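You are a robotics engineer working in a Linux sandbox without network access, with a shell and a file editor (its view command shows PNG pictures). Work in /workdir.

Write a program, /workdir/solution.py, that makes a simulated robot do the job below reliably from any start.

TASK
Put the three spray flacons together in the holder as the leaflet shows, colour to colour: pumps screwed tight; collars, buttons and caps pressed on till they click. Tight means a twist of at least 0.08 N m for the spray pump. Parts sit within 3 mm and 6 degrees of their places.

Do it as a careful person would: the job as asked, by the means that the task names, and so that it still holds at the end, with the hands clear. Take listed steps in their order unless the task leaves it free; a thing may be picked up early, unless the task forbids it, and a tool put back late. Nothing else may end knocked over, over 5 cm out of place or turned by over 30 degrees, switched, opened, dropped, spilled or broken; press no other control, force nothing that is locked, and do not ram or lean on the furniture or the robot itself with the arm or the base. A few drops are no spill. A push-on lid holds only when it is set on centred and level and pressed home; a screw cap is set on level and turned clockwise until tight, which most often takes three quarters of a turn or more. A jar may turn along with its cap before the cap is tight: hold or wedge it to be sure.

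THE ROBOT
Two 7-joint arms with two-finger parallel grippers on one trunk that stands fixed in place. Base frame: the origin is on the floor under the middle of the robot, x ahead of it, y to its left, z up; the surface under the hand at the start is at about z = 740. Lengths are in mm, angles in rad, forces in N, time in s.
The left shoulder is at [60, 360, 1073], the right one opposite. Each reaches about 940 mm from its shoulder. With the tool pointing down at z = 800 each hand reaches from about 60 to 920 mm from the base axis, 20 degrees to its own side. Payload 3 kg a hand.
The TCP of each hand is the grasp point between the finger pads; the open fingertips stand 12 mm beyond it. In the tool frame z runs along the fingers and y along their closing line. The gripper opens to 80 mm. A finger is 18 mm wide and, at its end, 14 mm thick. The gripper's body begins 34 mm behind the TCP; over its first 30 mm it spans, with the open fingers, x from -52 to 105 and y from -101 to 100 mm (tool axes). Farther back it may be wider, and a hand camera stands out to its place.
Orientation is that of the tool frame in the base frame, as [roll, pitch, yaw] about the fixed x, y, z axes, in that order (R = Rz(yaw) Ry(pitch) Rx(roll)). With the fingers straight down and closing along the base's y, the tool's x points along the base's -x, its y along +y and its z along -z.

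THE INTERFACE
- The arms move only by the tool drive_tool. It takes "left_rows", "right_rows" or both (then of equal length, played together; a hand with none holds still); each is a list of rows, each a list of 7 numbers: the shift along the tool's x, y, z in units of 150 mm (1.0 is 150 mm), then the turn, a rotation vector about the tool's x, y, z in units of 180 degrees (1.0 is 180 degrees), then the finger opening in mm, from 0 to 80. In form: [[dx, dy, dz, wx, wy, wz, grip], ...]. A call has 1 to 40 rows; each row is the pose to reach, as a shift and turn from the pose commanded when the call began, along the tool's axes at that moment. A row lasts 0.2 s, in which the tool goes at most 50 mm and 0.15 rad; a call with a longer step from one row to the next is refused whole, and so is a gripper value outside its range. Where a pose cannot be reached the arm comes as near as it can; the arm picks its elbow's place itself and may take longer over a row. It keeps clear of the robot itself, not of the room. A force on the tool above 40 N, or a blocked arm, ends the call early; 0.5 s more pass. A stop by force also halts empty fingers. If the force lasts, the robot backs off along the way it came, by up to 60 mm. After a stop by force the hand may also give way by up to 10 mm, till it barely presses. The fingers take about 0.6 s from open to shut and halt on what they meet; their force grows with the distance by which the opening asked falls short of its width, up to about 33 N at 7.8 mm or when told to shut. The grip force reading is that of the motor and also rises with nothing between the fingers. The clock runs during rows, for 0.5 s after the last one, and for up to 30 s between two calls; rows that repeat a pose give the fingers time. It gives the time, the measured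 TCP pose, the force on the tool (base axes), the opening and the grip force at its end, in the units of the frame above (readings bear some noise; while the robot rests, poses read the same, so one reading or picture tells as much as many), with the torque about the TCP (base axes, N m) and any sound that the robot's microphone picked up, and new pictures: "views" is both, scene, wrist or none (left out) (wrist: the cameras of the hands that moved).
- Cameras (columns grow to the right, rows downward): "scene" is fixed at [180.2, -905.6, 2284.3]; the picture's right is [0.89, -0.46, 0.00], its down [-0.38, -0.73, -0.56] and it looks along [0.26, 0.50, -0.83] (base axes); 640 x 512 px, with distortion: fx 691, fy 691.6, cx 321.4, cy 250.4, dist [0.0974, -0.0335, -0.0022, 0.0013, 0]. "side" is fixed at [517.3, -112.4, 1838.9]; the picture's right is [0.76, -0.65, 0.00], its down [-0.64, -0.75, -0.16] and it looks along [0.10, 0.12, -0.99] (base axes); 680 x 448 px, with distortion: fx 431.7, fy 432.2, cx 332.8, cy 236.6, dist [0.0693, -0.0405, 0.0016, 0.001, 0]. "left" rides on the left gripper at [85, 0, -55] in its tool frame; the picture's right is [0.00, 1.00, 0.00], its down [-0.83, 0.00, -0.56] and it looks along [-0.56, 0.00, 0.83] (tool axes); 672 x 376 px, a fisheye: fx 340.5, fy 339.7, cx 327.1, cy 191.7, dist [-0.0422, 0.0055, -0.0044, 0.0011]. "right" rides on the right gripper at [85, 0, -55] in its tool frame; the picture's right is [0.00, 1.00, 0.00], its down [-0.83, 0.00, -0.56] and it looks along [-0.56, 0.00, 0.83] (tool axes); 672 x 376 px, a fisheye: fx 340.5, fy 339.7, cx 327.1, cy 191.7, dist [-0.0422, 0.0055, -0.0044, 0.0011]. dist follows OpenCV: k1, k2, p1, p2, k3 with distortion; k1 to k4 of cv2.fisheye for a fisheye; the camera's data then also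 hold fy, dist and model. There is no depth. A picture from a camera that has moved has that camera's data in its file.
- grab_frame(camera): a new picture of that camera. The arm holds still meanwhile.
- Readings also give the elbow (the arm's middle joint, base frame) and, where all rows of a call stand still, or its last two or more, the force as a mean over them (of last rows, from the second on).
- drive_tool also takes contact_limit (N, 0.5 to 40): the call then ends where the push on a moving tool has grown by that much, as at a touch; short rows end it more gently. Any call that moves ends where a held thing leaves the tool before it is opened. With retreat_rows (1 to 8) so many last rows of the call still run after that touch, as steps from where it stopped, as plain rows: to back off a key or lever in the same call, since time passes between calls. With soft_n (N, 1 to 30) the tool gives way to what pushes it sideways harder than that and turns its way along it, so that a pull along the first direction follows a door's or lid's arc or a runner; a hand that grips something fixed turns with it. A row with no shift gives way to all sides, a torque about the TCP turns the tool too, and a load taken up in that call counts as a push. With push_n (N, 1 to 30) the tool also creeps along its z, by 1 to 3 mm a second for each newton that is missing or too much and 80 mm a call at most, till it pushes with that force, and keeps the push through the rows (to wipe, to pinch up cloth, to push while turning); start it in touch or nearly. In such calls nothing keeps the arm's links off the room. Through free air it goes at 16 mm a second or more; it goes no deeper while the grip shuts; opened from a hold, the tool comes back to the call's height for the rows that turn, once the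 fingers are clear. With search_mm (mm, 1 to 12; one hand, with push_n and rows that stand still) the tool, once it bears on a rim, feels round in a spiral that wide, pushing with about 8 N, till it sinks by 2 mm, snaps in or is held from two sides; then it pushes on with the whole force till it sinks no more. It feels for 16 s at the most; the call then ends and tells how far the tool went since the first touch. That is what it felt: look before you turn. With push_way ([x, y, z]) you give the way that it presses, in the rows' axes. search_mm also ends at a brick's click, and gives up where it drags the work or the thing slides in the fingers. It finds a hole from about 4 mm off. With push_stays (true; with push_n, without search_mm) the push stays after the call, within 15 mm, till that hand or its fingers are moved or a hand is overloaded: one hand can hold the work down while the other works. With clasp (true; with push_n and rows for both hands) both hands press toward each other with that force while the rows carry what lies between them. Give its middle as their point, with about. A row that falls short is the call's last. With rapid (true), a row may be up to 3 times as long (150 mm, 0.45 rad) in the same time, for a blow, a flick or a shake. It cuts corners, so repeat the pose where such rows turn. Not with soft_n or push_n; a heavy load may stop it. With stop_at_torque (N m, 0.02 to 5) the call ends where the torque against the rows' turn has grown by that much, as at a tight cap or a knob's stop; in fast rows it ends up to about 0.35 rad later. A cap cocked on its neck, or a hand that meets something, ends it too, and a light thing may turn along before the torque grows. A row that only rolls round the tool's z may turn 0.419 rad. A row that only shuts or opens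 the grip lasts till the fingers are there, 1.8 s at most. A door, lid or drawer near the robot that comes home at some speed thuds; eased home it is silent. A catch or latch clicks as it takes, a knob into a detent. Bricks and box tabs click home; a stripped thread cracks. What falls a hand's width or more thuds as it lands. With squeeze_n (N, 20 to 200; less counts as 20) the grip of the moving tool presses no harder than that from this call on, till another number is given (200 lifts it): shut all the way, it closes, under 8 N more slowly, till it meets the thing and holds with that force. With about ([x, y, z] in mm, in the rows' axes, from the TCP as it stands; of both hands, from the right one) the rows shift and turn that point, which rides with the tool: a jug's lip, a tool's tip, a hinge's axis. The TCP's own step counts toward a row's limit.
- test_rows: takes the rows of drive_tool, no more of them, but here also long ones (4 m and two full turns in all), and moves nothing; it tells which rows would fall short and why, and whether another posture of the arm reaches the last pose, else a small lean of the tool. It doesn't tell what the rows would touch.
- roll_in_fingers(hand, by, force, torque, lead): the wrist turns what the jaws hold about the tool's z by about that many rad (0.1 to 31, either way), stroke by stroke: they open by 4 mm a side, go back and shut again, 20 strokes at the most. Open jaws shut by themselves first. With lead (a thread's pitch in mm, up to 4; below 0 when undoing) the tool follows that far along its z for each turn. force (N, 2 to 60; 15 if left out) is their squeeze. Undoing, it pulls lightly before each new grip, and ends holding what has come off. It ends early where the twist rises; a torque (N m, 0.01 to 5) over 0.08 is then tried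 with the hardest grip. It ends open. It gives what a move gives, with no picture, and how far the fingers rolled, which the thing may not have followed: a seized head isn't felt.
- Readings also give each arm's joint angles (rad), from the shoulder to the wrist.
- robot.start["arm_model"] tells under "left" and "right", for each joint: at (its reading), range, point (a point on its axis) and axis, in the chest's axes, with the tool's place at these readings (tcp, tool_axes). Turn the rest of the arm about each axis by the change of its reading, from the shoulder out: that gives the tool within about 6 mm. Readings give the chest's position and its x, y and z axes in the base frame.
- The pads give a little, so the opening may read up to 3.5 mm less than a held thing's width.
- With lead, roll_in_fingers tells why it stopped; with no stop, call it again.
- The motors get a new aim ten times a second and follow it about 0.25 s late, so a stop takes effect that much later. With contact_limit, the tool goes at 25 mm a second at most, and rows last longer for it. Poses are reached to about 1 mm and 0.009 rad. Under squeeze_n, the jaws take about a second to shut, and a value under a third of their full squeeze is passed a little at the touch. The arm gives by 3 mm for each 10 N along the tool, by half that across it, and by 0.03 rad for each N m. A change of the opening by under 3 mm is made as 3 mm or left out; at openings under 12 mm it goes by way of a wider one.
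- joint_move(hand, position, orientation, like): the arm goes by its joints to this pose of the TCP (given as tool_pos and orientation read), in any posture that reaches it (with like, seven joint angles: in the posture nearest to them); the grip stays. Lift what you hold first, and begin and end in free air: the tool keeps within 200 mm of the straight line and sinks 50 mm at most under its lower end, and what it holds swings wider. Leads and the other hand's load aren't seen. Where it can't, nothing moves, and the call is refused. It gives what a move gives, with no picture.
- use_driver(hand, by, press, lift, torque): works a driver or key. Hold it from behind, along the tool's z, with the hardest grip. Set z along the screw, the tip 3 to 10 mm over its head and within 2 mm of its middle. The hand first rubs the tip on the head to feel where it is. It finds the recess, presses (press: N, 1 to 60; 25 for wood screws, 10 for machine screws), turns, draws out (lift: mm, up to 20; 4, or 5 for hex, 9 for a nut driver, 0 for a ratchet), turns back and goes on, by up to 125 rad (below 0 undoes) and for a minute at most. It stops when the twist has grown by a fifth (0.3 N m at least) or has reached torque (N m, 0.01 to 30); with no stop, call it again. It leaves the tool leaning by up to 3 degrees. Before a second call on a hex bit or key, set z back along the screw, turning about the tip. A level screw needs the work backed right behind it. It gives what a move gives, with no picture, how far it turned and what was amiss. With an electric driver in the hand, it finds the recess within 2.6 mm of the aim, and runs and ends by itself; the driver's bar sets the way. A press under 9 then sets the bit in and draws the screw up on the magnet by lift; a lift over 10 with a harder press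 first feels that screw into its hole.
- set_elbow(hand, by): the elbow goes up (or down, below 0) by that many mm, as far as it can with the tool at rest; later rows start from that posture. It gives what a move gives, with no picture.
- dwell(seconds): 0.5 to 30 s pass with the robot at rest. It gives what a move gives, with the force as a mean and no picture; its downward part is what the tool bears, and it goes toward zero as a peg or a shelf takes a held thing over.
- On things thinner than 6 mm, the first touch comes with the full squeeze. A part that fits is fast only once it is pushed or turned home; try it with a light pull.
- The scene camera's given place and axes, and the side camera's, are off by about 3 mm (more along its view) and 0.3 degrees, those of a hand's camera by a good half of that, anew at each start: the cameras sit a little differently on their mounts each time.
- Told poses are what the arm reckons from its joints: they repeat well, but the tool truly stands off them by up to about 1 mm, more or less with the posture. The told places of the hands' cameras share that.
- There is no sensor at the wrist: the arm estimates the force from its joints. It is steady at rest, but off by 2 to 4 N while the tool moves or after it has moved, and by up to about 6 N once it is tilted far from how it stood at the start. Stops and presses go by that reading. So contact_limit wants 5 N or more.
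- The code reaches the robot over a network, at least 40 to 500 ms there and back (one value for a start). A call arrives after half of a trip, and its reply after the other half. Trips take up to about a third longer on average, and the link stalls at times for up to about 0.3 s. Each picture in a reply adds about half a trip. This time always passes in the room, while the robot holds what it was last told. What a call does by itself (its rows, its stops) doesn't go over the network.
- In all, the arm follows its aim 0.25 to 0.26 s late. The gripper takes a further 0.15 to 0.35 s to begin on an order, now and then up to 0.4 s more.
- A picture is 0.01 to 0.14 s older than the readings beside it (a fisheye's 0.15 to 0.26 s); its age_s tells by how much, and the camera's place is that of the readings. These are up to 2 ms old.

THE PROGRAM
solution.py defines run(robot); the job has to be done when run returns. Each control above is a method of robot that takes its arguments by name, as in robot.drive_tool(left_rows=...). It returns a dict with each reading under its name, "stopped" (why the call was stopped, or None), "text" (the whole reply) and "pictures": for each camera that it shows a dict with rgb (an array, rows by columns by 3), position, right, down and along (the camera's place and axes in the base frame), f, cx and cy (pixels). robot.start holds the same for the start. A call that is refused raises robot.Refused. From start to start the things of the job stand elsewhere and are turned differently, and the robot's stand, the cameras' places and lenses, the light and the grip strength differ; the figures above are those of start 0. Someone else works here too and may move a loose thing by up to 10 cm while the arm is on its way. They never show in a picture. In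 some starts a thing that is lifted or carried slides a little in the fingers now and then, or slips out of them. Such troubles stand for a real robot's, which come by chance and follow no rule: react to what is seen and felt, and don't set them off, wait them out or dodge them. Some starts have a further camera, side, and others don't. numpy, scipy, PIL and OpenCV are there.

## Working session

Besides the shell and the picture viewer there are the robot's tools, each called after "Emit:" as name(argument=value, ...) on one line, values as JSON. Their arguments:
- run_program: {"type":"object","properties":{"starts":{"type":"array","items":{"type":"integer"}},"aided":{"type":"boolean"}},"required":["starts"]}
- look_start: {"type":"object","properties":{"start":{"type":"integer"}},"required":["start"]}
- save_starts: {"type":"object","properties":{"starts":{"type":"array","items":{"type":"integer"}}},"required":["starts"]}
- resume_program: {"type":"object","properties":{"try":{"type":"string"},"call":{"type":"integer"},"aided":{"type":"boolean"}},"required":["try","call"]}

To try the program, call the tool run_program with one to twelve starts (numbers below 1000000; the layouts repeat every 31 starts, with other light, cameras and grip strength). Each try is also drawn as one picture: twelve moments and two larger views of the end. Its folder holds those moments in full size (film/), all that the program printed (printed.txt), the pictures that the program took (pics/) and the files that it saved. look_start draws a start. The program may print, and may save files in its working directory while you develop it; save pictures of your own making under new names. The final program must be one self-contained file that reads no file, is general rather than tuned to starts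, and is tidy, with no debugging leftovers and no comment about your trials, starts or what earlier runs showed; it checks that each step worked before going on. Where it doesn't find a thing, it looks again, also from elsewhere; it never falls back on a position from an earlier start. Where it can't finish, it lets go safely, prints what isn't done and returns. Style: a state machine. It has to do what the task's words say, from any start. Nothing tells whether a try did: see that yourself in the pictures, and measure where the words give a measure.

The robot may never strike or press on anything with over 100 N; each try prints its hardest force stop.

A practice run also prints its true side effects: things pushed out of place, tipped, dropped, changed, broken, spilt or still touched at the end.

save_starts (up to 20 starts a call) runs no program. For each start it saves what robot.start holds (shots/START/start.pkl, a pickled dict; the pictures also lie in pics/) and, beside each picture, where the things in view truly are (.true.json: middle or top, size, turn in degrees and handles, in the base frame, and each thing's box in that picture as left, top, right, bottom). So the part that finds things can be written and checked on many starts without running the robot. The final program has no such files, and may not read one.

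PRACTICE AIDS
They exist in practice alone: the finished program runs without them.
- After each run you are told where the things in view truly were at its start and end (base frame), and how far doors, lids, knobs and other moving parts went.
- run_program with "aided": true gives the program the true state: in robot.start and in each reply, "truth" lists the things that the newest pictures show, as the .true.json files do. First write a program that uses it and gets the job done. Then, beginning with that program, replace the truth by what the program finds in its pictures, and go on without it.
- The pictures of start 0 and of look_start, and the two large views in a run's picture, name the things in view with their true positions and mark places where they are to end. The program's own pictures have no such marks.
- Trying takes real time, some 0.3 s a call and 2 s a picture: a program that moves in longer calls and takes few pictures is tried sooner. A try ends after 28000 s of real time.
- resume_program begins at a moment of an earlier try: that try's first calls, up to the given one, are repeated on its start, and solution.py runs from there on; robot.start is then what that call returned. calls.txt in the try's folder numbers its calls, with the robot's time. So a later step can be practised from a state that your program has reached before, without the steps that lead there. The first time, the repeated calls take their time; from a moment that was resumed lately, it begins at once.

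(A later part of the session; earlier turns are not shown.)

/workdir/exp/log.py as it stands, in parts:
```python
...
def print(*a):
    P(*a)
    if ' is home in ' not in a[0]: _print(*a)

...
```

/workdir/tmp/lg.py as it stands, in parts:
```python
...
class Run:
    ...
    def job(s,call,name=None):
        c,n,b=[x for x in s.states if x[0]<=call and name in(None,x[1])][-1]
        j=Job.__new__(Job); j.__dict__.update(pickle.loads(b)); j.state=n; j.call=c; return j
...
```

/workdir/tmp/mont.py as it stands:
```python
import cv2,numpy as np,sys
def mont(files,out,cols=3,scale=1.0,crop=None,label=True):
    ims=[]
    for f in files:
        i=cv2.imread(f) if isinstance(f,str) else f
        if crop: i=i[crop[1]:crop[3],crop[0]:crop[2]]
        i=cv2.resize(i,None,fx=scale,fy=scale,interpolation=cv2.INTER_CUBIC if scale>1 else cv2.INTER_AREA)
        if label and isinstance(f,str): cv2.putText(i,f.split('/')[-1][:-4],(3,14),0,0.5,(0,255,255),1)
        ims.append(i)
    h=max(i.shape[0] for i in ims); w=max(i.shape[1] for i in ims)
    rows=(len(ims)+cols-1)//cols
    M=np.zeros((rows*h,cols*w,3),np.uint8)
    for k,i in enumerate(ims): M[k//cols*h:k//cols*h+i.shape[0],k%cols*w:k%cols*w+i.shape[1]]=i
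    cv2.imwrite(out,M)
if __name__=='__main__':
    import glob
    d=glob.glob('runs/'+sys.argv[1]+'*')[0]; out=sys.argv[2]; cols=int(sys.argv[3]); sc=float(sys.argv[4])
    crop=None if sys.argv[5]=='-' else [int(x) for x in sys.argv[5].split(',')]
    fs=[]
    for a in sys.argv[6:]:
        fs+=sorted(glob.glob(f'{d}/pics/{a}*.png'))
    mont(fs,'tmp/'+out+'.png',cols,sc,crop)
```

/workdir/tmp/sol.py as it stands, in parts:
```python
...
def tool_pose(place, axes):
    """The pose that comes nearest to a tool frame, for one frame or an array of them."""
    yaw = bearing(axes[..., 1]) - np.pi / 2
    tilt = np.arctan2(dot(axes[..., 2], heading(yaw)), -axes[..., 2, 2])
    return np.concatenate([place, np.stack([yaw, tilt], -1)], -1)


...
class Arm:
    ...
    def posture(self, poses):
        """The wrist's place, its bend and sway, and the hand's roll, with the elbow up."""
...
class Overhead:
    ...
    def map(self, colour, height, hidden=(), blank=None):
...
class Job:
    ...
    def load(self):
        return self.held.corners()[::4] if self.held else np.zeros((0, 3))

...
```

```bash
cd /workdir && grep -n "" runs/020_start14/log.txt | sed -n 176,330p | grep -v "r 11  ->\|r 14  ->" | cut -c1-190; ls runs/020_start14 runs/020_start14/film
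```

```text
176:[224 562]     l 3 push_n=7.0 -> [678.6 -51.3 831.1] F [-1.9 -0.7  5. ] Mz -0.02 w 18.9  
177:[226 566] TIGHTEN blue white pump j3 0.7
178:[226 566]   stroke right (678.7 -50.6 823.9 | 152 0) 180.0
179:[232 580]   holder [755.  -42.9 740.5] -178.6 sc0.58 moved [ 1.4  0.6 -0.2]  ERR[1.  0.1 0.5] tilt0
180:[232 580]   seen white pump [680.2 -49.9 822.7] ax[0. 0. 1.] sc0.69 ce0.12 moved [ 1.3  1.1 -0.3]  ERR[ 1.2  1.1 -0.8] tilt0
181:[232 580]   HEIGHT 4.18
182:[233 584]     r 1  -> [650.8 -34.9 888.4] F [ 0.9 -0.6 -0.6] Mz -0.07 w 28.1  
183:[235 591]     r 11 contac=7.0 -> [680.  -49.6 824.5] F [0.1 1.1 0.2] Mz -0.1 w 28.1  
184:[236 593]     r 1 squeez=28.0 -> [679.4 -50.1 823.9] F [ 0.6  0.2 -1. ] Mz 0.02 w 19.1  
194:[247 630]     r 1  -> [679.7 -49.9 860.7] F [ 1.1 -1.3 -1. ] Mz -0.21 w 80.0  
195:[251 637]   holder [754.8 -42.6 740.7] -178.7 sc0.58 moved [-0.2  0.4  0.1]  ERR[0.8 0.4 0.7] tilt0
196:[251 637]   seen white pump [679.5 -49.4 817.4] ax[0. 0. 1.] sc0.75 ce0.12 moved [-0.8  0.5 -5.3]  ERR[ 0.5  0.6 -0.1] tilt0
197:[251 637]   HEIGHT -1.26
198:[251 637] The white pump is home in the blue pocket.
199:[251 637]   plan right (581.6 -218.4 762.3 | 149 18) -> (828.9 -46.2 828.3 | 16 18) w24 cost 1.9  0.7s
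200:[251 637] APPROACH red gold collar j3 0.3
201:[255 646]   seen gold collar [ 580.3 -216.4  754. ] ax[0. 0. 1.] sc0.82 ce0.48 moved [-0.4  1.5  1.3]  ERR[1.3 0.6 0. ] tilt0
202:[255 646]   plan right (581.2 -217.0 762.0 | 145 18) -> (828.9 -46.2 826.7 | 16 18) w24 cost 2.0  0.8s
203:[255 646] PICK red gold collar j3 0.7
204:[258 655]     r 9 contac=7.0 -> [ 581.3 -216.9  762. ] F [1.3 0.  0.8] Mz -0.03 w 32.9  
205:[259 656]     r 1 squeez=200.0 -> [ 581.3 -216.9  762.1] F [1.3 0.1 0.8] Mz -0.01 w 23.5  
206:[261 660] AIM red gold collar j3 0.6
207:[266 669]   holder [754.7 -42.5 740.2] -178.7 sc0.68 moved [-0.1  0.  -0.5]  ERR[0.7 0.5 0.2] tilt0
208:[266 669]   in hand gold collar [ 1.4 -0.   7.3] ax[-0.31  0.   -0.95] sc0.72 ce0.48 shift [-0.1 -0.  -0.7] turn [ 0.  -0.1 -0. ]
209:[266 669]   placing (827.9 -45.8 825.0 | 16 18) goal [828.8 -45.5 817.6] base-pocket [-1.   0.3]
210:[266 669] MOUNT red gold collar j3 -0.0
211:[268 675]     r 7 contac=7.0 -> [828.4 -45.9 842. ] F [ 0.6  0.3 -0.5] Mz -0.03 w 23.5  
212:[269 678]     r 10 contac=7.0 -> [827.8 -46.  827.9] F [ 0.3 -0.9 -0.1] Mz 0.11 w 23.5  
213:[270 679]     r 3 push_n=7.0 -> [828.5 -45.7 827.1] F [-2.3 -1.4  6.3] Mz -0.05 w 23.5  
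214:[271 682]     r 10 push_n=28 soft_n=3 -> [828.3 -45.4 825.1] F [-3.  -2.6 28.3] Mz 0.02 w 23.5  HEARD snap
215:[273 687] The gold collar is home in the red pocket.
216:[273 687]   plan right (586.5 -329.5 761.3 | 0 -12) -> (754.8 -47.5 826.2 | 151 -12) w24 cost 0.8  1.2s
217:[273 687] APPROACH green gold collar j3 -0.0
218:[278 697]   seen gold collar [ 585.7 -328.5  753.6] ax[0. 0. 1.] sc0.76 ce0.41 moved [-0.8  1.1  0.3]  ERR[ 0.7 -0.5 -0.4] tilt0
219:[278 697]   plan right (585.7 -328.5 761.6 | 1 -12) -> (754.8 -47.5 826.2 | 151 -12) w24 cost 0.8  1.1s
220:[278 697] PICK green gold collar j3 -0.0
221:[281 705]     r 8 contac=7.0 -> [ 586.5 -328.4  761.6] F [0.6 0.4 0.5] Mz -0.01 w 32.4  
222:[282 706]     r 1 squeez=200.0 -> [ 586.5 -328.5  761.7] F [0.6 0.4 0.4] Mz -0.01 w 23.0  
223:[284 710] AIM green gold collar j3 -0.1
225:[286 715] TROUBLE aim 286: the right hand was stopped (stopped in row 4 (right hand): the held thing left the tool; the commanded pose is now the measured one).
226:[286 715] RECOVER green gold collar j3 0.2
227:[286 715] TROUBLE recover 286: the gold collar is not between the fingers.
228:[286 715] RECOVER green gold collar j3 0.2
229:[287 717] SURVEY green gold collar j3 0.2
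230:[309 756]   update 6s missing [] holder [754.7 -44.1 740.2] -179 0.55
231:[309 756]   plan right (655.0 -235.0 761.1 | 13 -6) -> (754.8 -49.1 826.2 | 136 -6) w24 cost 0.7  1.4s
232:[309 756] APPROACH green gold collar j3 0.3
233:[314 774]   seen gold collar [ 654.3 -233.8  753.7] ax[0. 0. 1.] sc0.79 ce0.49 moved [-0.7  1.3  0.5]  ERR[ 1.3  0.2 -0.3] tilt0
234:[314 774]   plan right (654.3 -233.8 761.7 | 13 -6) -> (754.8 -49.1 826.2 | 136 -6) w24 cost 0.7  1.3s
235:[314 774] PICK green gold collar j3 0.3
236:[317 782]     r 8 contac=7.0 -> [ 654.2 -233.9  762.1] F [1.1 0.2 0. ] Mz 0.06 w 33.4  
237:[318 784]     r 1 squeez=200.0 -> [ 654.2 -233.9  762.1] F [1.2 0.2 0.1] Mz 0.04 w 23.2  
238:[319 786] AIM green gold collar j3 0.2
239:[324 795]   holder [754.5 -42.1 739.8] -178.7 sc0.50 moved [-0.2  2.1 -0.4]  ERR[ 0.5  0.9 -0.2] tilt0
240:[324 795]   in hand gold collar [-0.1 -0.   7.5] ax[ 0.12  0.   -0.99] sc0.97 ce0.49 shift [ 1.  -0.  -0.9] turn [ 0.  -0.6 -0. ]
241:[324 795]   placing (754.2 -47.1 825.3 | 137 -7) goal [754.8 -47.6 817.8] base-pocket [ 0.2 -0.5]
242:[324 795] MOUNT green gold collar j3 0.6
243:[326 801]     r 7 contac=7.0 -> [753.9 -47.4 842.3] F [1.2 0.4 0. ] Mz -0.12 w 23.2  
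244:[327 804]     r 10 contac=7.0 -> [754.1 -46.7 828.6] F [ 0.4  0.8 -0.2] Mz -0.17 w 23.2  
245:[328 805]     r 3 push_n=7.0 -> [754.4 -46.8 827.2] F [-1.8 -1.   7. ] Mz -0.07 w 23.2  
246:[329 808]     r 10 push_n=28 soft_n=3 -> [754.4 -47.2 823.3] F [ 0.5 -0.2 28.1] Mz 0.06 w 23.2  HEARD snap
247:[331 812] The gold collar is home in the green pocket.
248:[331 812]   plan right (724.7 -110.5 755.2 | 92 24) -> (682.2 -50.3 825.8 | 151 24) w24 cost 2.4  1.2s
249:[331 812] APPROACH blue gold collar j3 0.5
250:[336 822]   seen gold collar [ 724.1 -106.3  748.3] ax[-0. -0. -1.] sc0.87 ce0.14 moved [-0.5  1.2  1.1]  ERR[1.1 0.7 0.3] tilt180
251:[336 822]   plan None
252:[336 822]   plan None
253:[336 822]   plan None
254:[336 822]   plan None
255:[336 822]   plan None
256:[336 822]   plan None
257:[336 822]   plan right (646.3 -350.8 762.0 | 28 -24) -> (829.6 -45.3 845.3 | -179 -24) w13 cost 0.8  1.0s
258:[336 822] APPROACH red black button j3 0.7
259:[340 850]   seen black button [ 645.7 -349.6  753.3] ax[0. 0. 1.] sc0.97 ce0.56 moved [-0.6  1.2  0.7]  ERR[0.7 0.4 0.3] tilt0
260:[340 850]   plan right (645.7 -349.6 762.8 | 28 -24) -> (829.6 -45.3 845.3 | -179 -24) w13 cost 0.8  1.0s
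261:[340 850] PICK red black button j3 0.2
262:[343 858]     r 8 contac=7.0 -> [ 645.7 -348.9  762.5] F [0.4 1.2 0. ] Mz -0.16 w 22.1  
263:[344 860]     r 1 squeez=200.0 -> [ 645.7 -348.9  762.6] F [0.3 1.3 0. ] Mz -0.15 w 11.7  
264:[345 862] AIM red black button j3 0.2
265:[350 872]   holder [753.7 -42.  740.1] -178.7 sc0.64 moved [-0.7  0.1  0.2]  ERR[-0.3  1.   0.1] tilt0
266:[350 872] TROUBLE aim 350: the red flacon does not look as it should.
267:[350 872] RECOVER red black button j3 0.6
268:[353 883]     r 6 contac=7.0 -> [ 645.8 -349.5  762.6] F [1.8 1.5 1.5] Mz -0.16 w 11.7  
269:[356 889] SURVEY red black button j3 0.2
270:[376 925]   update 4s missing [] holder [754.6 -44.1 740.4] -179 0.54
271:[376 925]   plan right (646.1 -351.1 762.0 | 27 -24) -> (829.7 -47.3 845.8 | -179 -24) w13 cost 0.8  0.6s
272:[376 925] APPROACH red black button j3 0.4
273:[381 940]   seen black button [ 645.9 -349.8  752.5] ax[0. 0. 1.] sc0.95 ce0.45 moved [-0.2  1.3 -0.1]  ERR[ 0.9  0.2 -0.5] tilt0
274:[381 940]   plan right (645.9 -349.8 761.9 | 28 -24) -> (829.7 -47.3 845.8 | -179 -24) w13 cost 0.8  0.8s
275:[381 940] PICK red black button j3 0.2
276:[384 947]     r 8 contac=7.0 -> [ 646.  -350.2  761.8] F [0.9 1.2 0.3] Mz -0.09 w 21.6  
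277:[385 949]     r 1 squeez=200.0 -> [ 646.  -350.2  761.8] F [0.9 1.2 0.4] Mz -0.09 w 11.7  
278:[386 951] AIM red black button j3 0.2
279:[391 961]   holder [754.  -42.  739.8] -178.7 sc0.64 moved [-0.7  2.1 -0.6]  ERR[-0.   1.  -0.2] tilt0
280:[391 961] TROUBLE aim 391: the red flacon does not look as it should.
281:[391 961] RECOVER red black button j3 0.6
282:[394 972]     r 6 contac=7.0 -> [ 646.  -350.1  762.6] F [0.5 1.6 0.2] Mz 0.01 w 11.7  
283:[397 978] SURVEY red black button j3 0.2
284:[417 1014]   update 4s missing [] holder [754.8 -44.  740.3] -179 0.54
285:[417 1014]   plan right (646.4 -351.5 762.0 | 27 -24) -> (829.9 -47.2 845.8 | -179 -24) w13 cost 0.8  0.6s
286:[417 1014] APPROACH red black button j3 0.4
287:[422 1029]   seen black button [ 646.2 -350.4  752.7] ax[0. 0. 1.] sc0.95 ce0.47 moved [-0.3  1.1  0.2]  ERR[ 1.2  0.6 -0.3] tilt0
288:[422 1029]   plan right (646.2 -350.4 762.2 | 41 -24) -> (829.9 -47.2 845.8 | -179 -24) w13 cost 0.9  0.6s
289:[422 1029] PICK red black button j3 0.2
290:[425 1036]     r 8 contac=7.0 -> [ 646.3 -350.3  761.8] F [0.2 0.2 0.7] Mz -0.08 w 21.4  
291:[426 1038]     r 1 squeez=200.0 -> [ 646.3 -350.3  761.9] F [0.1 0.3 0.7] Mz -0.08 w 12.2  
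292:[427 1040] AIM red black button j3 0.2
293:[432 1050]   holder [753.9 -41.9 739.8] -178.8 sc0.64 moved [-0.9  2.1 -0.6]  ERR[-0.1  1.1 -0.2] tilt0
294:[432 1050] TROUBLE aim 432: the red flacon does not look as it should.
295:[432 1050] RECOVER red black button j3 0.6
296:[435 1061]     r 6 contac=7.0 -> [ 647.  -350.4  761.5] F [1.4 0.5 0.1] Mz -0.2 w 12.0  
297:[438 1067] SURVEY red black button j3 0.2
298:[458 1103]   update 5s missing [] holder [754.8 -44.1 740.4] -179 0.54
299:[458 1103]   plan right (647.3 -351.7 760.5 | -4 -6) -> (754.9 -49.1 844.5 | 136 -6) w13 cost 0.0  1.3s
300:[458 1103] APPROACH green black button j3 0.4
301:[463 1120]   seen black button [ 647.  -350.7  752.2] ax[0. 0. 1.] sc0.90 ce0.43 moved [-0.3  1.  -0.1]  ERR[ 1.   0.3 -0.8] tilt0
302:[463 1120]   plan right (647.0 -350.7 760.3 | 1 -6) -> (754.9 -49.1 844.5 | 136 -6) w13 cost 0.1  1.0s
303:[463 1120] PICK green black button j3 0.2
304:[466 1128]     r 8 contac=7.0 -> [ 647.6 -350.8  760. ] F [ 1.   1.1 -0.4] Mz -0.11 w 21.9  
305:[467 1129]     r 1 squeez=200.0 -> [ 647.5 -350.9  760.1] F [ 1.   1.  -0.3] Mz -0.12 w 12.0  
306:[468 1132] AIM green black button j3 0.2
307:[473 1142]   holder [754.6 -41.9 739.6] -178.7 sc0.51 moved [-0.2  2.2 -0.8]  ERR[ 0.6  1.1 -0.4] tilt0
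308:[473 1142]   in hand black button [0.3 0.  7.1] ax[ 0.1 -0.  -1. ] sc0.95 ce0.43 shift [ 0.7  0.  -0.8] turn [0.  0.5 0. ]
309:[473 1142]   placing (754.2 -46.3 842.8 | 136 -6) goal [754.9 -47.  835.8] base-pocket [ 0.2 -0.1]
310:[473 1142] MOUNT green black button j3 0.6
311:[475 1147]     r 6 contac=7.0 -> [754.8 -46.3 850.5] F [ 0.1 -0.2 -0.2] Mz -0.21 w 12.2  
312:[476 1149]     r 7 contac=7.0 -> [754.3 -46.1 844.9] F [ 0.6  0.9 -0.3] Mz -0.07 w 12.2  
313:[477 1151]     r 3 push_n=7.0 -> [754.8 -46.1 843.6] F [-1.8 -0.7  6.5] Mz -0.21 w 12.0  HEARD snap
314:[478 1154]     r 10 push_n=13 soft_n=3 -> [754.5 -46.5 843.5] F [-0.2  0.1 13. ] Mz -0.25 w 12.0  
315:[480 1158] The black button is home in the green pocket.
316:[480 1158]   plan right (726.3 -335.3 762.2 | 109 18) -> (829.7 -45.2 845.0 | 16 18) w13 cost 0.9  1.0s
317:[480 1158] APPROACH red black button j3 0.5
318:[485 1167]   seen black button [ 726.  -333.8  752.5] ax[0. 0. 1.] sc0.93 ce0.60 moved [-0.3  1.5 -0.2]  ERR[ 1.   0.2 -0.5] tilt0
319:[485 1167]   plan right (726.0 -333.8 761.9 | 106 18) -> (829.7 -45.2 845.0 | 16 18) w13 cost 0.9  1.0s
320:[485 1167] PICK red black button j3 0.6
321:[488 1175]     r 8 contac=7.0 -> [ 726.  -333.4  761.7] F [2.2 0.5 0.5] Mz -0.1 w 21.4  
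322:[489 1176]     r 1 squeez=200.0 -> [ 726.1 -333.5  761.8] F [2.2 0.5 0.6] Mz -0.11 w 12.2  
323:[490 1178] AIM red black button j3 0.6
324:[494 1186]   holder [755.7 -42.5 739.6] -178.8 sc0.46 moved [ 1.1 -0.6 -0. ]  ERR[ 1.7  0.5 -0.4] tilt0
325:[494 1186] TROUBLE aim 494: the red flacon does not look as it should.
326:[494 1186] RECOVER red black button j3 0.1
327:[496 1194]     r 6 contac=7.0 -> [ 725.1 -333.6  761.7] F [2.1 0.8 1. ] Mz -0.12 w 12.2  
328:[499 1200] SURVEY red black button j3 0.7
329:[520 1237]   update 4s missing [] holder [754.9 -44.1 740.2] -179 0.53
330:[520 1237]   plan right (725.9 -335.4 762.1 | 107 18) -> (830.0 -47.3 845.7 | 16 18) w13 cost 0.8  0.7s
runs/020_start14:
calls.txt
film
film.png
log.pkl.gz
log.txt
pics
printed.txt
solution.py

runs/020_start14/film:
00_0s.png
01_57s.png
02_107s.png
03_154s.png
04_221s.png
05_340s.png
06_478s.png
07_734s.png
08_858s.png
09_1007s.png
10_1245s.png
11_1382s.png
```

```bash
cd /workdir/tmp && cat > q1.py <<'E'
from lg import *
r=Run('020_start14')
for c,x in r.shots.items():
    if 240<c<360:
        print(c,x['state'],[(t['name'],t['centre'],t['yaw'],t['tilt']) for t in x['truth'] if t['name'] in('red flacon',) or 'collar' in t['name']])
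E
python q1.py | cut -c1-260; cat ../runs/020_start14/printed.txt; sed -n 270,290p ../runs/020_start14/calls.txt | cut -c1-250
```

```text
249 tighten [('red flacon', [829.0, -46.0, 783.0], 1.0, 0), ('gold collar', [585.0, -328.0, 754.0], -22.0, 0), ('gold collar', [579.0, -217.0, 754.0], -32.0, 0), ('gold collar', [653.0, -234.0, 754.0], 53.0, 0)]
251 tighten [('red flacon', [829.0, -46.0, 783.0], 1.0, 0), ('gold collar', [585.0, -328.0, 754.0], -22.0, 0), ('gold collar', [579.0, -217.0, 754.0], -32.0, 0), ('gold collar', [653.0, -234.0, 754.0], 53.0, 0)]
253 approach [('red flacon', [829.0, -46.0, 783.0], 1.0, 0), ('gold collar', [585.0, -328.0, 754.0], -22.0, 0), ('gold collar', [579.0, -217.0, 754.0], -32.0, 0), ('gold collar', [653.0, -234.0, 754.0], 53.0, 0)]
255 approach [('red flacon', [829.0, -46.0, 783.0], 1.0, 0), ('gold collar', [585.0, -328.0, 754.0], -22.0, 0), ('gold collar', [579.0, -217.0, 754.0], -32.0, 0), ('gold collar', [653.0, -234.0, 754.0], 53.0, 0)]
264 aim [('red flacon', [829.0, -46.0, 783.0], 1.0, 0), ('gold collar', [585.0, -328.0, 754.0], -22.0, 0), ('gold collar', [829.0, -79.0, 882.0], -161.0, 0), ('gold collar', [653.0, -234.0, 754.0], 53.0, 0)]
266 aim [('red flacon', [829.0, -46.0, 783.0], 1.0, 0), ('gold collar', [585.0, -328.0, 754.0], -22.0, 0), ('gold collar', [811.0, -18.0, 882.0], -161.0, 0), ('gold collar', [653.0, -234.0, 754.0], 53.0, 0)]
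276 approach [('red flacon', [828.0, -46.0, 803.0], 16.0, 0), ('gold collar', [585.0, -328.0, 754.0], -22.0, 0), ('gold collar', [828.0, -46.0, 838.0], -146.0, 0), ('gold collar', [653.0, -234.0, 754.0], 53.0, 0)]
278 approach [('red flacon', [828.0, -46.0, 803.0], 16.0, 0), ('gold collar', [585.0, -328.0, 754.0], -22.0, 0), ('gold collar', [828.0, -46.0, 838.0], -146.0, 0), ('gold collar', [653.0, -234.0, 754.0], 53.0, 0)]
292 survey [('red flacon', [828.0, -46.0, 803.0], 16.0, 0), ('gold collar', [723.0, -107.0, 748.0], 13.0, 180), ('gold collar', [828.0, -46.0, 838.0], -146.0, 0), ('gold collar', [653.0, -234.0, 754.0], 53.0, 0)]
294 survey [('red flacon', [828.0, -46.0, 803.0], 16.0, 0), ('gold collar', [723.0, -107.0, 748.0], 13.0, 180), ('gold collar', [828.0, -46.0, 838.0], -146.0, 0), ('gold collar', [653.0, -234.0, 754.0], 53.0, 0)]
296 survey [('red flacon', [828.0, -46.0, 803.0], 16.0, 0), ('gold collar', [723.0, -107.0, 748.0], 13.0, 180), ('gold collar', [828.0, -46.0, 838.0], -146.0, 0), ('gold collar', [653.0, -234.0, 754.0], 53.0, 0)]
298 survey [('red flacon', [828.0, -46.0, 803.0], 16.0, 0), ('gold collar', [723.0, -107.0, 748.0], 13.0, 180), ('gold collar', [828.0, -46.0, 838.0], -146.0, 0), ('gold collar', [653.0, -234.0, 754.0], 53.0, 0)]
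303 survey [('red flacon', [828.0, -46.0, 803.0], 16.0, 0), ('gold collar', [723.0, -107.0, 748.0], 13.0, 180), ('gold collar', [828.0, -46.0, 838.0], -146.0, 0), ('gold collar', [653.0, -234.0, 754.0], 53.0, 0)]
305 survey [('red flacon', [828.0, -46.0, 803.0], 16.0, 0), ('gold collar', [723.0, -107.0, 748.0], 13.0, 180), ('gold collar', [828.0, -46.0, 838.0], -146.0, 0), ('gold collar', [653.0, -234.0, 754.0], 53.0, 0)]
307 survey [('red flacon', [828.0, -46.0, 803.0], 16.0, 0), ('gold collar', [723.0, -107.0, 748.0], 13.0, 180), ('gold collar', [828.0, -46.0, 838.0], -146.0, 0), ('gold collar', [653.0, -234.0, 754.0], 53.0, 0)]
309 survey [('red flacon', [828.0, -46.0, 803.0], 16.0, 0), ('gold collar', [723.0, -107.0, 748.0], 13.0, 180), ('gold collar', [828.0, -46.0, 838.0], -146.0, 0), ('gold collar', [653.0, -234.0, 754.0], 53.0, 0)]
312 approach [('red flacon', [828.0, -46.0, 803.0], 16.0, 0), ('gold collar', [723.0, -107.0, 748.0], 13.0, 180), ('gold collar', [828.0, -46.0, 838.0], -146.0, 0), ('gold collar', [653.0, -234.0, 754.0], 53.0, 0)]
314 approach [('red flacon', [828.0, -46.0, 803.0], 16.0, 0), ('gold collar', [723.0, -107.0, 748.0], 13.0, 180), ('gold collar', [828.0, -46.0, 838.0], -146.0, 0), ('gold collar', [653.0, -234.0, 754.0], 53.0, 0)]
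322 aim [('red flacon', [828.0, -46.0, 803.0], 16.0, 0), ('gold collar', [723.0, -107.0, 748.0], 13.0, 180), ('gold collar', [828.0, -46.0, 838.0], -146.0, 0), ('gold collar', [773.0, -24.0, 883.0], 176.0, 1)]
324 aim [('red flacon', [828.0, -46.0, 803.0], 16.0, 0), ('gold collar', [723.0, -107.0, 748.0], 13.0, 180), ('gold collar', [828.0, -46.0, 838.0], -146.0, 0), ('gold collar', [730.0, -70.0, 884.0], 176.0, 0)]
334 approach [('red flacon', [828.0, -46.0, 803.0], 16.0, 0), ('gold collar', [723.0, -107.0, 748.0], 13.0, 180), ('gold collar', [828.0, -46.0, 838.0], -146.0, 0), ('gold collar', [754.0, -48.0, 818.0], 177.0, 0)]
336 approach [('red flacon', [828.0, -46.0, 803.0], 16.0, 0), ('gold collar', [723.0, -107.0, 748.0], 13.0, 180), ('gold collar', [828.0, -46.0, 838.0], -146.0, 0), ('gold collar', [754.0, -48.0, 818.0], 177.0, 0)]
338 approach [('red flacon', [828.0, -46.0, 803.0], 16.0, 0), ('gold collar', [723.0, -107.0, 748.0], 13.0, 180), ('gold collar', [828.0, -46.0, 838.0], -146.0, 0), ('gold collar', [754.0, -48.0, 818.0], 177.0, 0)]
340 approach [('red flacon', [828.0, -46.0, 803.0], 16.0, 0), ('gold collar', [723.0, -107.0, 748.0], 13.0, 180), ('gold collar', [828.0, -46.0, 838.0], -146.0, 0), ('gold collar', [754.0, -48.0, 818.0], 177.0, 0)]
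348 aim [('red flacon', [828.0, -46.0, 803.0], 16.0, 0), ('gold collar', [723.0, -107.0, 748.0], 13.0, 180), ('gold collar', [828.0, -46.0, 838.0], -146.0, 0), ('gold collar', [754.0, -48.0, 818.0], 177.0, 0)]
350 aim [('red flacon', [828.0, -46.0, 803.0], 16.0, 0), ('gold collar', [723.0, -107.0, 748.0], 13.0, 180), ('gold collar', [828.0, -46.0, 838.0], -146.0, 0), ('gold collar', [754.0, -48.0, 818.0], 177.0, 0)]
TROUBLE aim 286: the right hand was stopped (stopped in row 4 (right hand): the held thing left the tool; the commanded pose is now the measured one).
TROUBLE recover 286: the gold collar is not between the fingers.
TROUBLE aim 350: the red flacon does not look as it should.
TROUBLE aim 391: the red flacon does not look as it should.
TROUBLE aim 432: the red flacon does not look as it should.
TROUBLE aim 494: the red flacon does not look as it should.
TROUBLE aim 535: the red flacon does not look as it should.
TROUBLE aim 575: the red flacon does not look as it should.
Not done: collar (blue pocket), button (red pocket), button (blue pocket), cap (red pocket), cap (green pocket), cap (blue pocket).
270 679.1 s drive_tool
271 682.1 s drive_tool
272 684.2 s drive_tool
273 686.8 s drive_tool
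274 690.1 s drive_tool
275 694.1 s drive_tool
276 694.5 s grab_frame
277 696.8 s drive_tool
278 697.1 s grab_frame
279 700.4 s drive_tool
280 702.5 s drive_tool
281 705.0 s drive_tool
282 706.5 s drive_tool
283 708.6 s drive_tool
284 709.9 s drive_tool
285 713.9 s drive_tool
286 715.3 s drive_tool
287 717.4 s drive_tool
288 719.2 s drive_tool
289 721.3 s drive_tool
290 724.1 s joint_move
```

```bash
cd /workdir/tmp && cat > q2.py <<'E'
import sys
from lg import *
L=pickle.load(gzip.open(glob.glob(f'/workdir/runs/{sys.argv[1]}*')[0]+'/log.pkl.gz'))
a,b=map(int,sys.argv[2:4])
for c,st,h,row,opts,r,stop in L['calls']:
    if a<=c<=b:
        p=tool_pose(np.array(r['tool_pos']),Rotation.from_euler('xyz',r['orientation']).as_matrix())
        print(c,st,h[0],np.round(np.array(row)*[150,150,150,180,180,180,1],1).tolist(),opts,p[:3],np.degrees(p[3:]).round(),r['wrist_force'],'w',r['grip_width'],r['gripper_force'],stop or '')
E
python q2.py 020_start14 268 278
```

```text
268 mount r [4.4, 0.2, 13.4, -0.1, -0.1, -0.1, 0.0] {'contact_limit': 7.0} [828.4 -45.9 842. ] [16. 18.] [0.6, 0.3, -0.5] w 23.5 36.9 
269 mount r [4.5, 0.1, 13.3, -0.1, -0.1, -0.1, 0.0] {'contact_limit': 7.0} [827.8 -46.  827.9] [16. 18.] [0.3, -0.9, -0.1] w 23.5 37.0 
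270 mount r [0.0, 0.0, 0.0, 0.0, 0.0, 0.0, 0.0] {'push_n': 7.0} [828.5 -45.7 827.1] [16. 18.] [-2.3, -1.4, 6.3] w 23.5 37.0 
271 mount r [0.0, 0.0, 0.0, 0.0, 0.0, 0.0, 0.0] {'push_n': 28, 'soft_n': 3} [828.3 -45.4 825.1] [16. 19.] [-3.0, -2.6, 28.3] w 23.5 37.2 
272 mount r [0.0, 0.0, 0.0, 0.0, 0.0, 0.0, 33.5] {} [828.5 -45.6 824.8] [16. 19.] [0.0, -0.2, -1.1] w 33.6 0.2 
273 mount r [-11.2, 0.0, -32.2, 0.0, -0.0, -0.0, 33.5] {} [825.3 -46.8 837.8] [16. 18.] [-0.1, 0.4, -1.1] w 34.0 0.0 
274 approach r [0.0, 0.0, 0.0, 0.0, 0.0, 0.0, 80.0] {} [825.3 -46.9 837.7] [16. 18.] [0.0, 0.5, -1.0] w 80.0 0.1 
275 approach r [297.9, -238.8, -82.8, 0.8, 29.6, 15.8, 80.0] {} [ 594.4 -361.3  824.7] [  0. -12.] [0.5, 0.9, -0.3] w 80.0 0.0 
277 approach r [0.3, 63.9, -0.3, 0.1, 0.0, -0.0, 80.0] {} [ 593.2 -297.3  825.2] [  0. -12.] [1.4, -0.8, 0.9] w 80.0 0.0 
```

```bash
cd /workdir/tmp && cat > q3.py <<'E'
import sys,os
from lg import *
r=Run('020_start14'); j=r.job(273); arm=j.arms[1]
L=pickle.load(gzip.open(r.dir+'/log.pkl.gz'))
for c,st,h,row,opts,q,stop in L['calls']:
    if 262<=c<=277:
        p=tool_pose(np.array(q['tool_pos']),Rotation.from_euler('xyz',q['orientation']).as_matrix())
        w,b,s,ro=arm.posture(p)
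        print(c,p[:3],q['joint angles'],q['elbow'],'span %.0f bend %.2f sway %.2f roll %.2f'%(np.linalg.norm(w-arm.shoulder),b,s,ro))
st=pickle.load(open('/workdir/shots/14/start.pkl','rb'))
print(st['arm_model']['right']['range'])
# every call that fell short, in all runs
for d in sorted(glob.glob('/workdir/runs/0[12][0-9]*')):
    if not os.path.exists(d+'/log.pkl.gz'): continue
    L=pickle.load(gzip.open(d+'/log.pkl.gz')); last={}
    prev=None
    for c,st,h,row,opts,q,stop in L['calls']:
        P=np.array(q['tool_pos']); A=Rotation.from_euler('xyz',q['orientation']).as_matrix()
        if prev and prev[0]==h and not stop and 'push_n' not in opts and st!='survey':
            want=prev[1]+prev[2]@np.array(row[:3])*150
            if 4<np.linalg.norm(want-P)<150: print(d[-11:],c,st,h,'short',want-P,P,np.degrees(tool_pose(P,A)[3:]),q['joint angles'])
        prev=(h,P,A)
E
python q3.py
```

```text
262 [ 684.8 -159.   889.8] [-0.246, 0.597, 0.552, 1.862, 0.007, 0.691, -1.375] [298.9, -376.2, 1295.0] span 557 bend 0.75 sway 0.45 roll 1.65
263 [827.6 -79.6 889.6] [0.353, 0.925, 0.0, 1.213, -0.033, 0.693, 0.089] [344.0, -256.1, 1197.0] span 670 bend 0.69 sway -0.03 roll -0.09
265 [810.  -18.  889.9] [0.442, 0.953, -0.012, 1.164, -0.052, 0.709, 0.185] [337.0, -230.0, 1188.9] span 676 bend 0.71 sway -0.07 roll -0.19
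267 [828.1 -46.2 856.2] [0.398, 1.04, -0.009, 1.094, -0.044, 0.698, 0.147] [349.9, -239.1, 1162.0] span 684 bend 0.70 sway -0.05 roll -0.15
268 [828.4 -45.9 842. ] [0.398, 1.066, -0.009, 1.082, -0.045, 0.684, 0.147] [352.1, -238.1, 1153.0] span 686 bend 0.68 sway -0.06 roll -0.15
269 [827.8 -46.  827.9] [0.398, 1.093, -0.009, 1.073, -0.045, 0.667, 0.148] [354.2, -237.1, 1144.9] span 687 bend 0.67 sway -0.06 roll -0.15
270 [828.5 -45.7 827.1] [0.398, 1.096, -0.009, 1.07, -0.045, 0.663, 0.148] [353.9, -237.0, 1143.9] span 687 bend 0.66 sway -0.06 roll -0.15
271 [828.3 -45.4 825.1] [0.398, 1.094, -0.01, 1.089, -0.045, 0.625, 0.152] [354.0, -236.8, 1144.9] span 684 bend 0.62 sway -0.07 roll -0.16
272 [828.5 -45.6 824.8] [0.4, 1.091, -0.012, 1.094, -0.049, 0.625, 0.155] [354.1, -237.1, 1145.9] span 684 bend 0.62 sway -0.07 roll -0.16
273 [825.3 -46.8 837.8] [0.398, 1.061, -0.007, 1.107, -0.047, 0.667, 0.147] [352.2, -238.1, 1155.0] span 683 bend 0.67 sway -0.06 roll -0.15
274 [825.3 -46.9 837.7] [0.398, 1.061, -0.007, 1.107, -0.047, 0.667, 0.147] [352.2, -238.1, 1155.0] span 683 bend 0.67 sway -0.06 roll -0.15
275 [ 594.4 -361.3  824.7] [0.082, 0.452, -0.084, 2.11, 0.054, 0.789, -0.045] [272.0, -349.9, 1321.2] span 492 bend 0.79 sway -0.00 roll 0.01
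277 [ 593.2 -297.3  825.2] [0.157, 0.456, -0.045, 2.103, 0.063, 0.792, 0.059] [271.3, -330.2, 1321.1] span 494 bend 0.79 sway 0.03 roll -0.08
[[-2.86234, 2.86234], [-1.72788, 1.72788], [-2.86234, 2.86234], [0.10472, 3.03687], [-2.86234, 2.86234], [-0.57596, 3.12414], [-3.64774, 2.07694]]Traceback (most recent call last):
  File "/workdir/tmp/q3.py", line 17, in <module>
    for c,st,h,row,opts,q,stop in L['calls']:
                                  ~^^^^^^^^^
KeyError: 'calls'
```

```bash
cd /workdir/tmp && sed -i "s#glob.glob('/workdir/runs/0\[12\]\[0-9\]\*')#glob.glob('/workdir/runs/02[0-9]*')#" q3.py && python q3.py | tail -n +16 | cut -c1-220
```

```text
020_start12 328 mount right short [ 1.9  -0.4   4.85] [719.3 -54.2 852.9] [ 66.48 -12.38] [0.333, 0.939, 0.206, 1.178, -0.321, 1.225, -0.553]
020_start12 338 push_home right short [ 4.1   1.7  17.98] [717.7 -57.2 838.3] [ 8.63 -0.63] [0.358, 0.833, 0.094, 1.426, -0.091, 0.897, 0.33]
020_start12 360 mount right short [0.6  2.4  4.65] [ 690.2 -128.4  852.3] [21.8 -7.1] [0.248, 0.707, 0.126, 1.59, -0.103, 0.976, 0.033]
020_start12 370 push_home right short [ 3.4   1.5  16.96] [ 688.2 -126.5  839.2] [20.77  0.11] [0.246, 0.668, 0.12, 1.726, -0.108, 0.752, 0.058]
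020_start12 392 mount right short [0.2  0.5  8.34] [751.1  12.5 857.2] [22.2   4.98] [0.412, 0.979, 0.133, 1.134, -0.148, 0.949, 0.176]
020_start12 414 mount right short [0.8 0.5 7.7] [720.5 -56.6 858. ] [22.63  5.33] [0.321, 0.761, 0.133, 1.532, -0.131, 0.764, 0.11]
020_start12 438 mount right short [0.4  1.   5.85] [ 690.7 -126.   861.8] [  6.64 -23.61] [0.278, 0.899, 0.08, 1.197, 0.028, 1.45, 0.215]
020_start12 462 mount right short [ 1.7   2.1  13.72] [747.8  13.2 855.4] [-218.61  -60.69] [0.459, 1.044, 0.349, 1.229, -1.534, 1.26, -1.019]
020_start12 490 mount right short [ 0.8  -0.2  11.16] [ 694.1 -127.9  861.5] [-233.48   48.19] [-0.576, 1.424, 1.251, 1.304, -0.475, 1.377, -1.737]
020_start14 116 mount left short [ 0.4  -0.6   5.79] [828.5 -46.  859.4] [-43.18  31.68] [0.489, 1.138, -0.017, 0.998, 0.326, 0.49, -0.517]
020_start14 273 mount right short [ 3.2   1.2  21.14] [825.3 -46.8 837.8] [15.97 17.76] [0.398, 1.061, -0.007, 1.107, -0.047, 0.667, 0.147]
020_start14 331 mount right short [ 2.9   2.1  19.11] [751.4 -49.3 838.2] [-223.33   -6.82] [0.099, 1.004, 0.513, 1.244, -0.646, 1.011, -1.635]
020_start14 480 mount right short [1.3  0.3  8.66] [753.  -46.8 857.4] [-223.91   -5.62] [0.098, 0.99, 0.529, 1.216, -0.616, 1.056, -1.651]
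020_start21 40 mount left short [0.5  0.6  5.26] [833.2 101.  841.4] [-142.52  -17.99] [0.157, 1.157, 0.41, 0.932, -0.759, 1.028, -1.803]
020_start21 198 push_home left short [0.   0.1  4.02] [837.1 103.3 843.3] [-143.63  -18.11] [0.239, 1.129, 0.237, 0.939, -0.581, 0.974, -1.878]
020_start21 218 push_home left short [ 0.5  -0.4   4.63] [837.9 104.2 842.5] [-143.15  -17.93] [0.248, 1.138, 0.223, 0.92, -0.562, 0.984, -1.883]
020_start21 268 push_home left short [ 0.6  -0.6   4.02] [715.9   8.7 840.8] [-142.53    0.11] [0.22, 0.937, 0.387, 1.295, -0.375, 0.984, -1.815]
020_start21 288 push_home left short [-0.6   0.1   4.48] [838.1 103.3 842.8] [-143.32  -17.59] [0.25, 1.14, 0.22, 0.916, -0.55, 0.984, -1.892]
020_start21 419 mount left short [ 0.2  -0.5   4.41] [834.7 100.5 860.6] [-21.94  11.29] [0.304, 1.044, 0.03, 1.035, -0.021, 0.866, -0.056]
020_start21 473 mount left short [ 0.2  -0.9   4.25] [715.3   9.4 859.2] [-7.35  6.7 ] [0.445, 0.799, 0.066, 1.457, -0.127, 0.78, 0.445]
020_start21 594 mount right short [0.9  0.9  6.69] [714.6   7.8 858.2] [37.1 -0. ] [0.253, 0.929, 0.375, 1.258, -0.347, 1.018, 0.026]
020_start21 618 mount right short [ 1.9   0.7  10.82] [715.1   4.6 862. ] [-247.67   53.8 ] [-0.333, 1.396, 1.133, 1.234, -0.22, 1.045, -1.62]
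020_start28 40 mount left short [-0.1   0.    5.16] [806.2  77.9 839.9] [-38.61   7.22] [0.312, 1.04, 0.068, 1.073, -0.019, 0.909, -0.319]
020_start28 65 mount left short [0.4  0.4  4.03] [747.2 123.4 840.1] [-38.45   7.62] [0.253, 0.775, 0.086, 1.564, -0.028, 0.679, -0.34]
020_start28 90 mount left short [-0.1  -2.9   4.41] [686.7 174.  839.4] [-38.47   3.44] [0.169, 0.609, 0.124, 1.85, -0.084, 0.634, -0.337]
020_start28 115 mount left short [0.   0.1  4.94] [806.2  76.5 858.1] [-23.2  11.4] [0.309, 0.958, 0.079, 1.201, -0.07, 0.787, -0.014]
020_start28 171 mount left short [-0.1   0.2   7.15] [747.6 123.3 854.2] [-129.18   -0.92] [0.035, 0.852, 0.396, 1.421, -0.386, 0.941, -1.719]
020_start28 215 mount left short [ 0.3  -0.1   5.72] [688.2 170.1 855.6] [-113.31    1.38] [-0.072, 0.646, 0.4, 1.78, -0.302, 0.784, -1.506]
020_start28 261 mount right short [ 2.    1.   20.93] [803.7  75.4 838.3] [-159.3   -28.82] [0.22, 1.257, 0.583, 0.951, -0.949, 0.639, -2.541]
020_start28 284 mount right short [ 2.9   2.   19.97] [743.8 120.3 839.2] [35.79 18.51] [0.431, 1.121, 0.3, 1.035, -0.368, 0.705, 0.141]
020_start28 307 mount right short [ 2.8   1.4  20.74] [685.8 168.1 837.6] [-157.82  -17.59] [0.321, 1.164, 0.658, 1.096, -0.915, 0.84, -2.412]
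020_start28 330 mount left short [ 1.2  -0.1   9.56] [804.4  76.8 856.7] [-23.6   11.52] [0.44, 0.953, -0.113, 1.218, 0.143, 0.777, -0.12]
020_start28 405 mount left short [ 1.9   0.   14.15] [803.7  79.3 858.8] [-82.85  43.32] [-0.358, 1.244, 0.942, 1.302, -0.201, 0.675, -1.295]
/020_start3 40 mount left short [-0.2  -0.5   5.35] [772.9 -62.3 829. ] [ 2.2  24.64] [0.918, 1.166, -0.56, 1.124, 0.363, 0.62, 0.532]
/020_start3 68 mount left short [0.6  0.3  4.23] [768.2  14.2 841.2] [-87.16  13.81] [0.073, 1.089, 0.55, 1.134, -0.328, 0.916, -1.002]
/020_start3 92 mount left short [ 0.2  -0.1   4.11] [764.4  87.7 840.3] [-86.9   0.8] [0.07, 0.988, 0.443, 1.227, -0.421, 1.011, -0.96]
/020_start3 127 mount left short [0.8  0.2  5.53] [772.9 -63.4 858.8] [-26.92  17.82] [0.415, 1.044, 0.197, 1.096, -0.276, 0.714, 0.201]
/020_start3 175 mount left short [ 1.1  -0.4   4.18] [768.4  12.3 859. ] [-12.12  13.01] [0.309, 0.925, 0.216, 1.285, -0.335, 0.747, 0.435]
/020_start3 258 mount left short [ 0.5  -0.2   4.79] [764.5  86.9 858.1] [-11.95  11.29] [0.218, 0.817, 0.195, 1.473, -0.276, 0.682, 0.328]
/020_start3 330 mount right short [ 2.8   2.1  21.35] [766.7  10.2 836. ] [63.18 11.23] [0.326, 1.038, 0.213, 1.119, -0.065, 0.85, -0.641]
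/020_start3 353 mount right short [ 1.3   2.7  21.85] [760.   84.1 836.2] [-176.12  -29.68] [0.45, 1.049, 0.195, 1.185, -0.782, 0.569, -2.105]
/020_start3 376 mount right short [1.5  0.1  8.88] [771.8 -62.5 856.3] [-221.64   -5.9 ] [0.26, 0.969, 0.241, 1.161, -0.347, 1.014, -1.838]
/020_start3 398 mount right short [0.6  0.5  9.44] [772.   12.4 856.1] [-176.29  -11.63] [0.262, 1.037, 0.377, 1.114, -0.518, 0.892, -2.471]
/020_start3 437 mount left short [1.   1.2  4.99] [764.8  98.3 853.8] [-102.55   43.21] [-0.389, 1.234, 0.948, 1.269, -0.154, 0.976, -1.59]
/020_start3 447 mount left short [ 0.4  -1.4   3.97] [766.4 102.2 855. ] [-101.21   43.6 ] [-0.393, 1.213, 0.927, 1.293, -0.113, 0.946, -1.602]
/020_start3 457 mount left short [ 1.   -0.7   4.72] [766.3 102.8 854.5] [-101.21   43.09] [-0.38, 1.196, 0.902, 1.295, -0.087, 0.944, -1.614]
/020_start3 510 mount left short [0.9  0.2  8.73] [766.   95.  859.1] [-100.8    46.01] [0.084, 0.958, 0.175, 1.253, 0.764, 1.091, -1.991]
/020_start3 535 mount right short [ 2.6   0.   15.85] [770.4 -65.9 856.7] [-266.84   47.61] [0.073, 0.955, 0.258, 1.307, 0.796, 0.925, -1.918]
/020_start3 575 mount right short [ 1.1   1.9  15.02] [765.4  10.9 857.1] [-11.63  43.37] [1.175, 1.138, -0.829, 1.506, 0.276, 0.262, 0.853]
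/020_start3 647 mount right short [ 1.4  1.7 16.5] [761.5  86.8 851.9] [-206.42  -60.52] [0.859, 1.154, -0.272, 1.038, -1.051, 0.881, -1.22]
```

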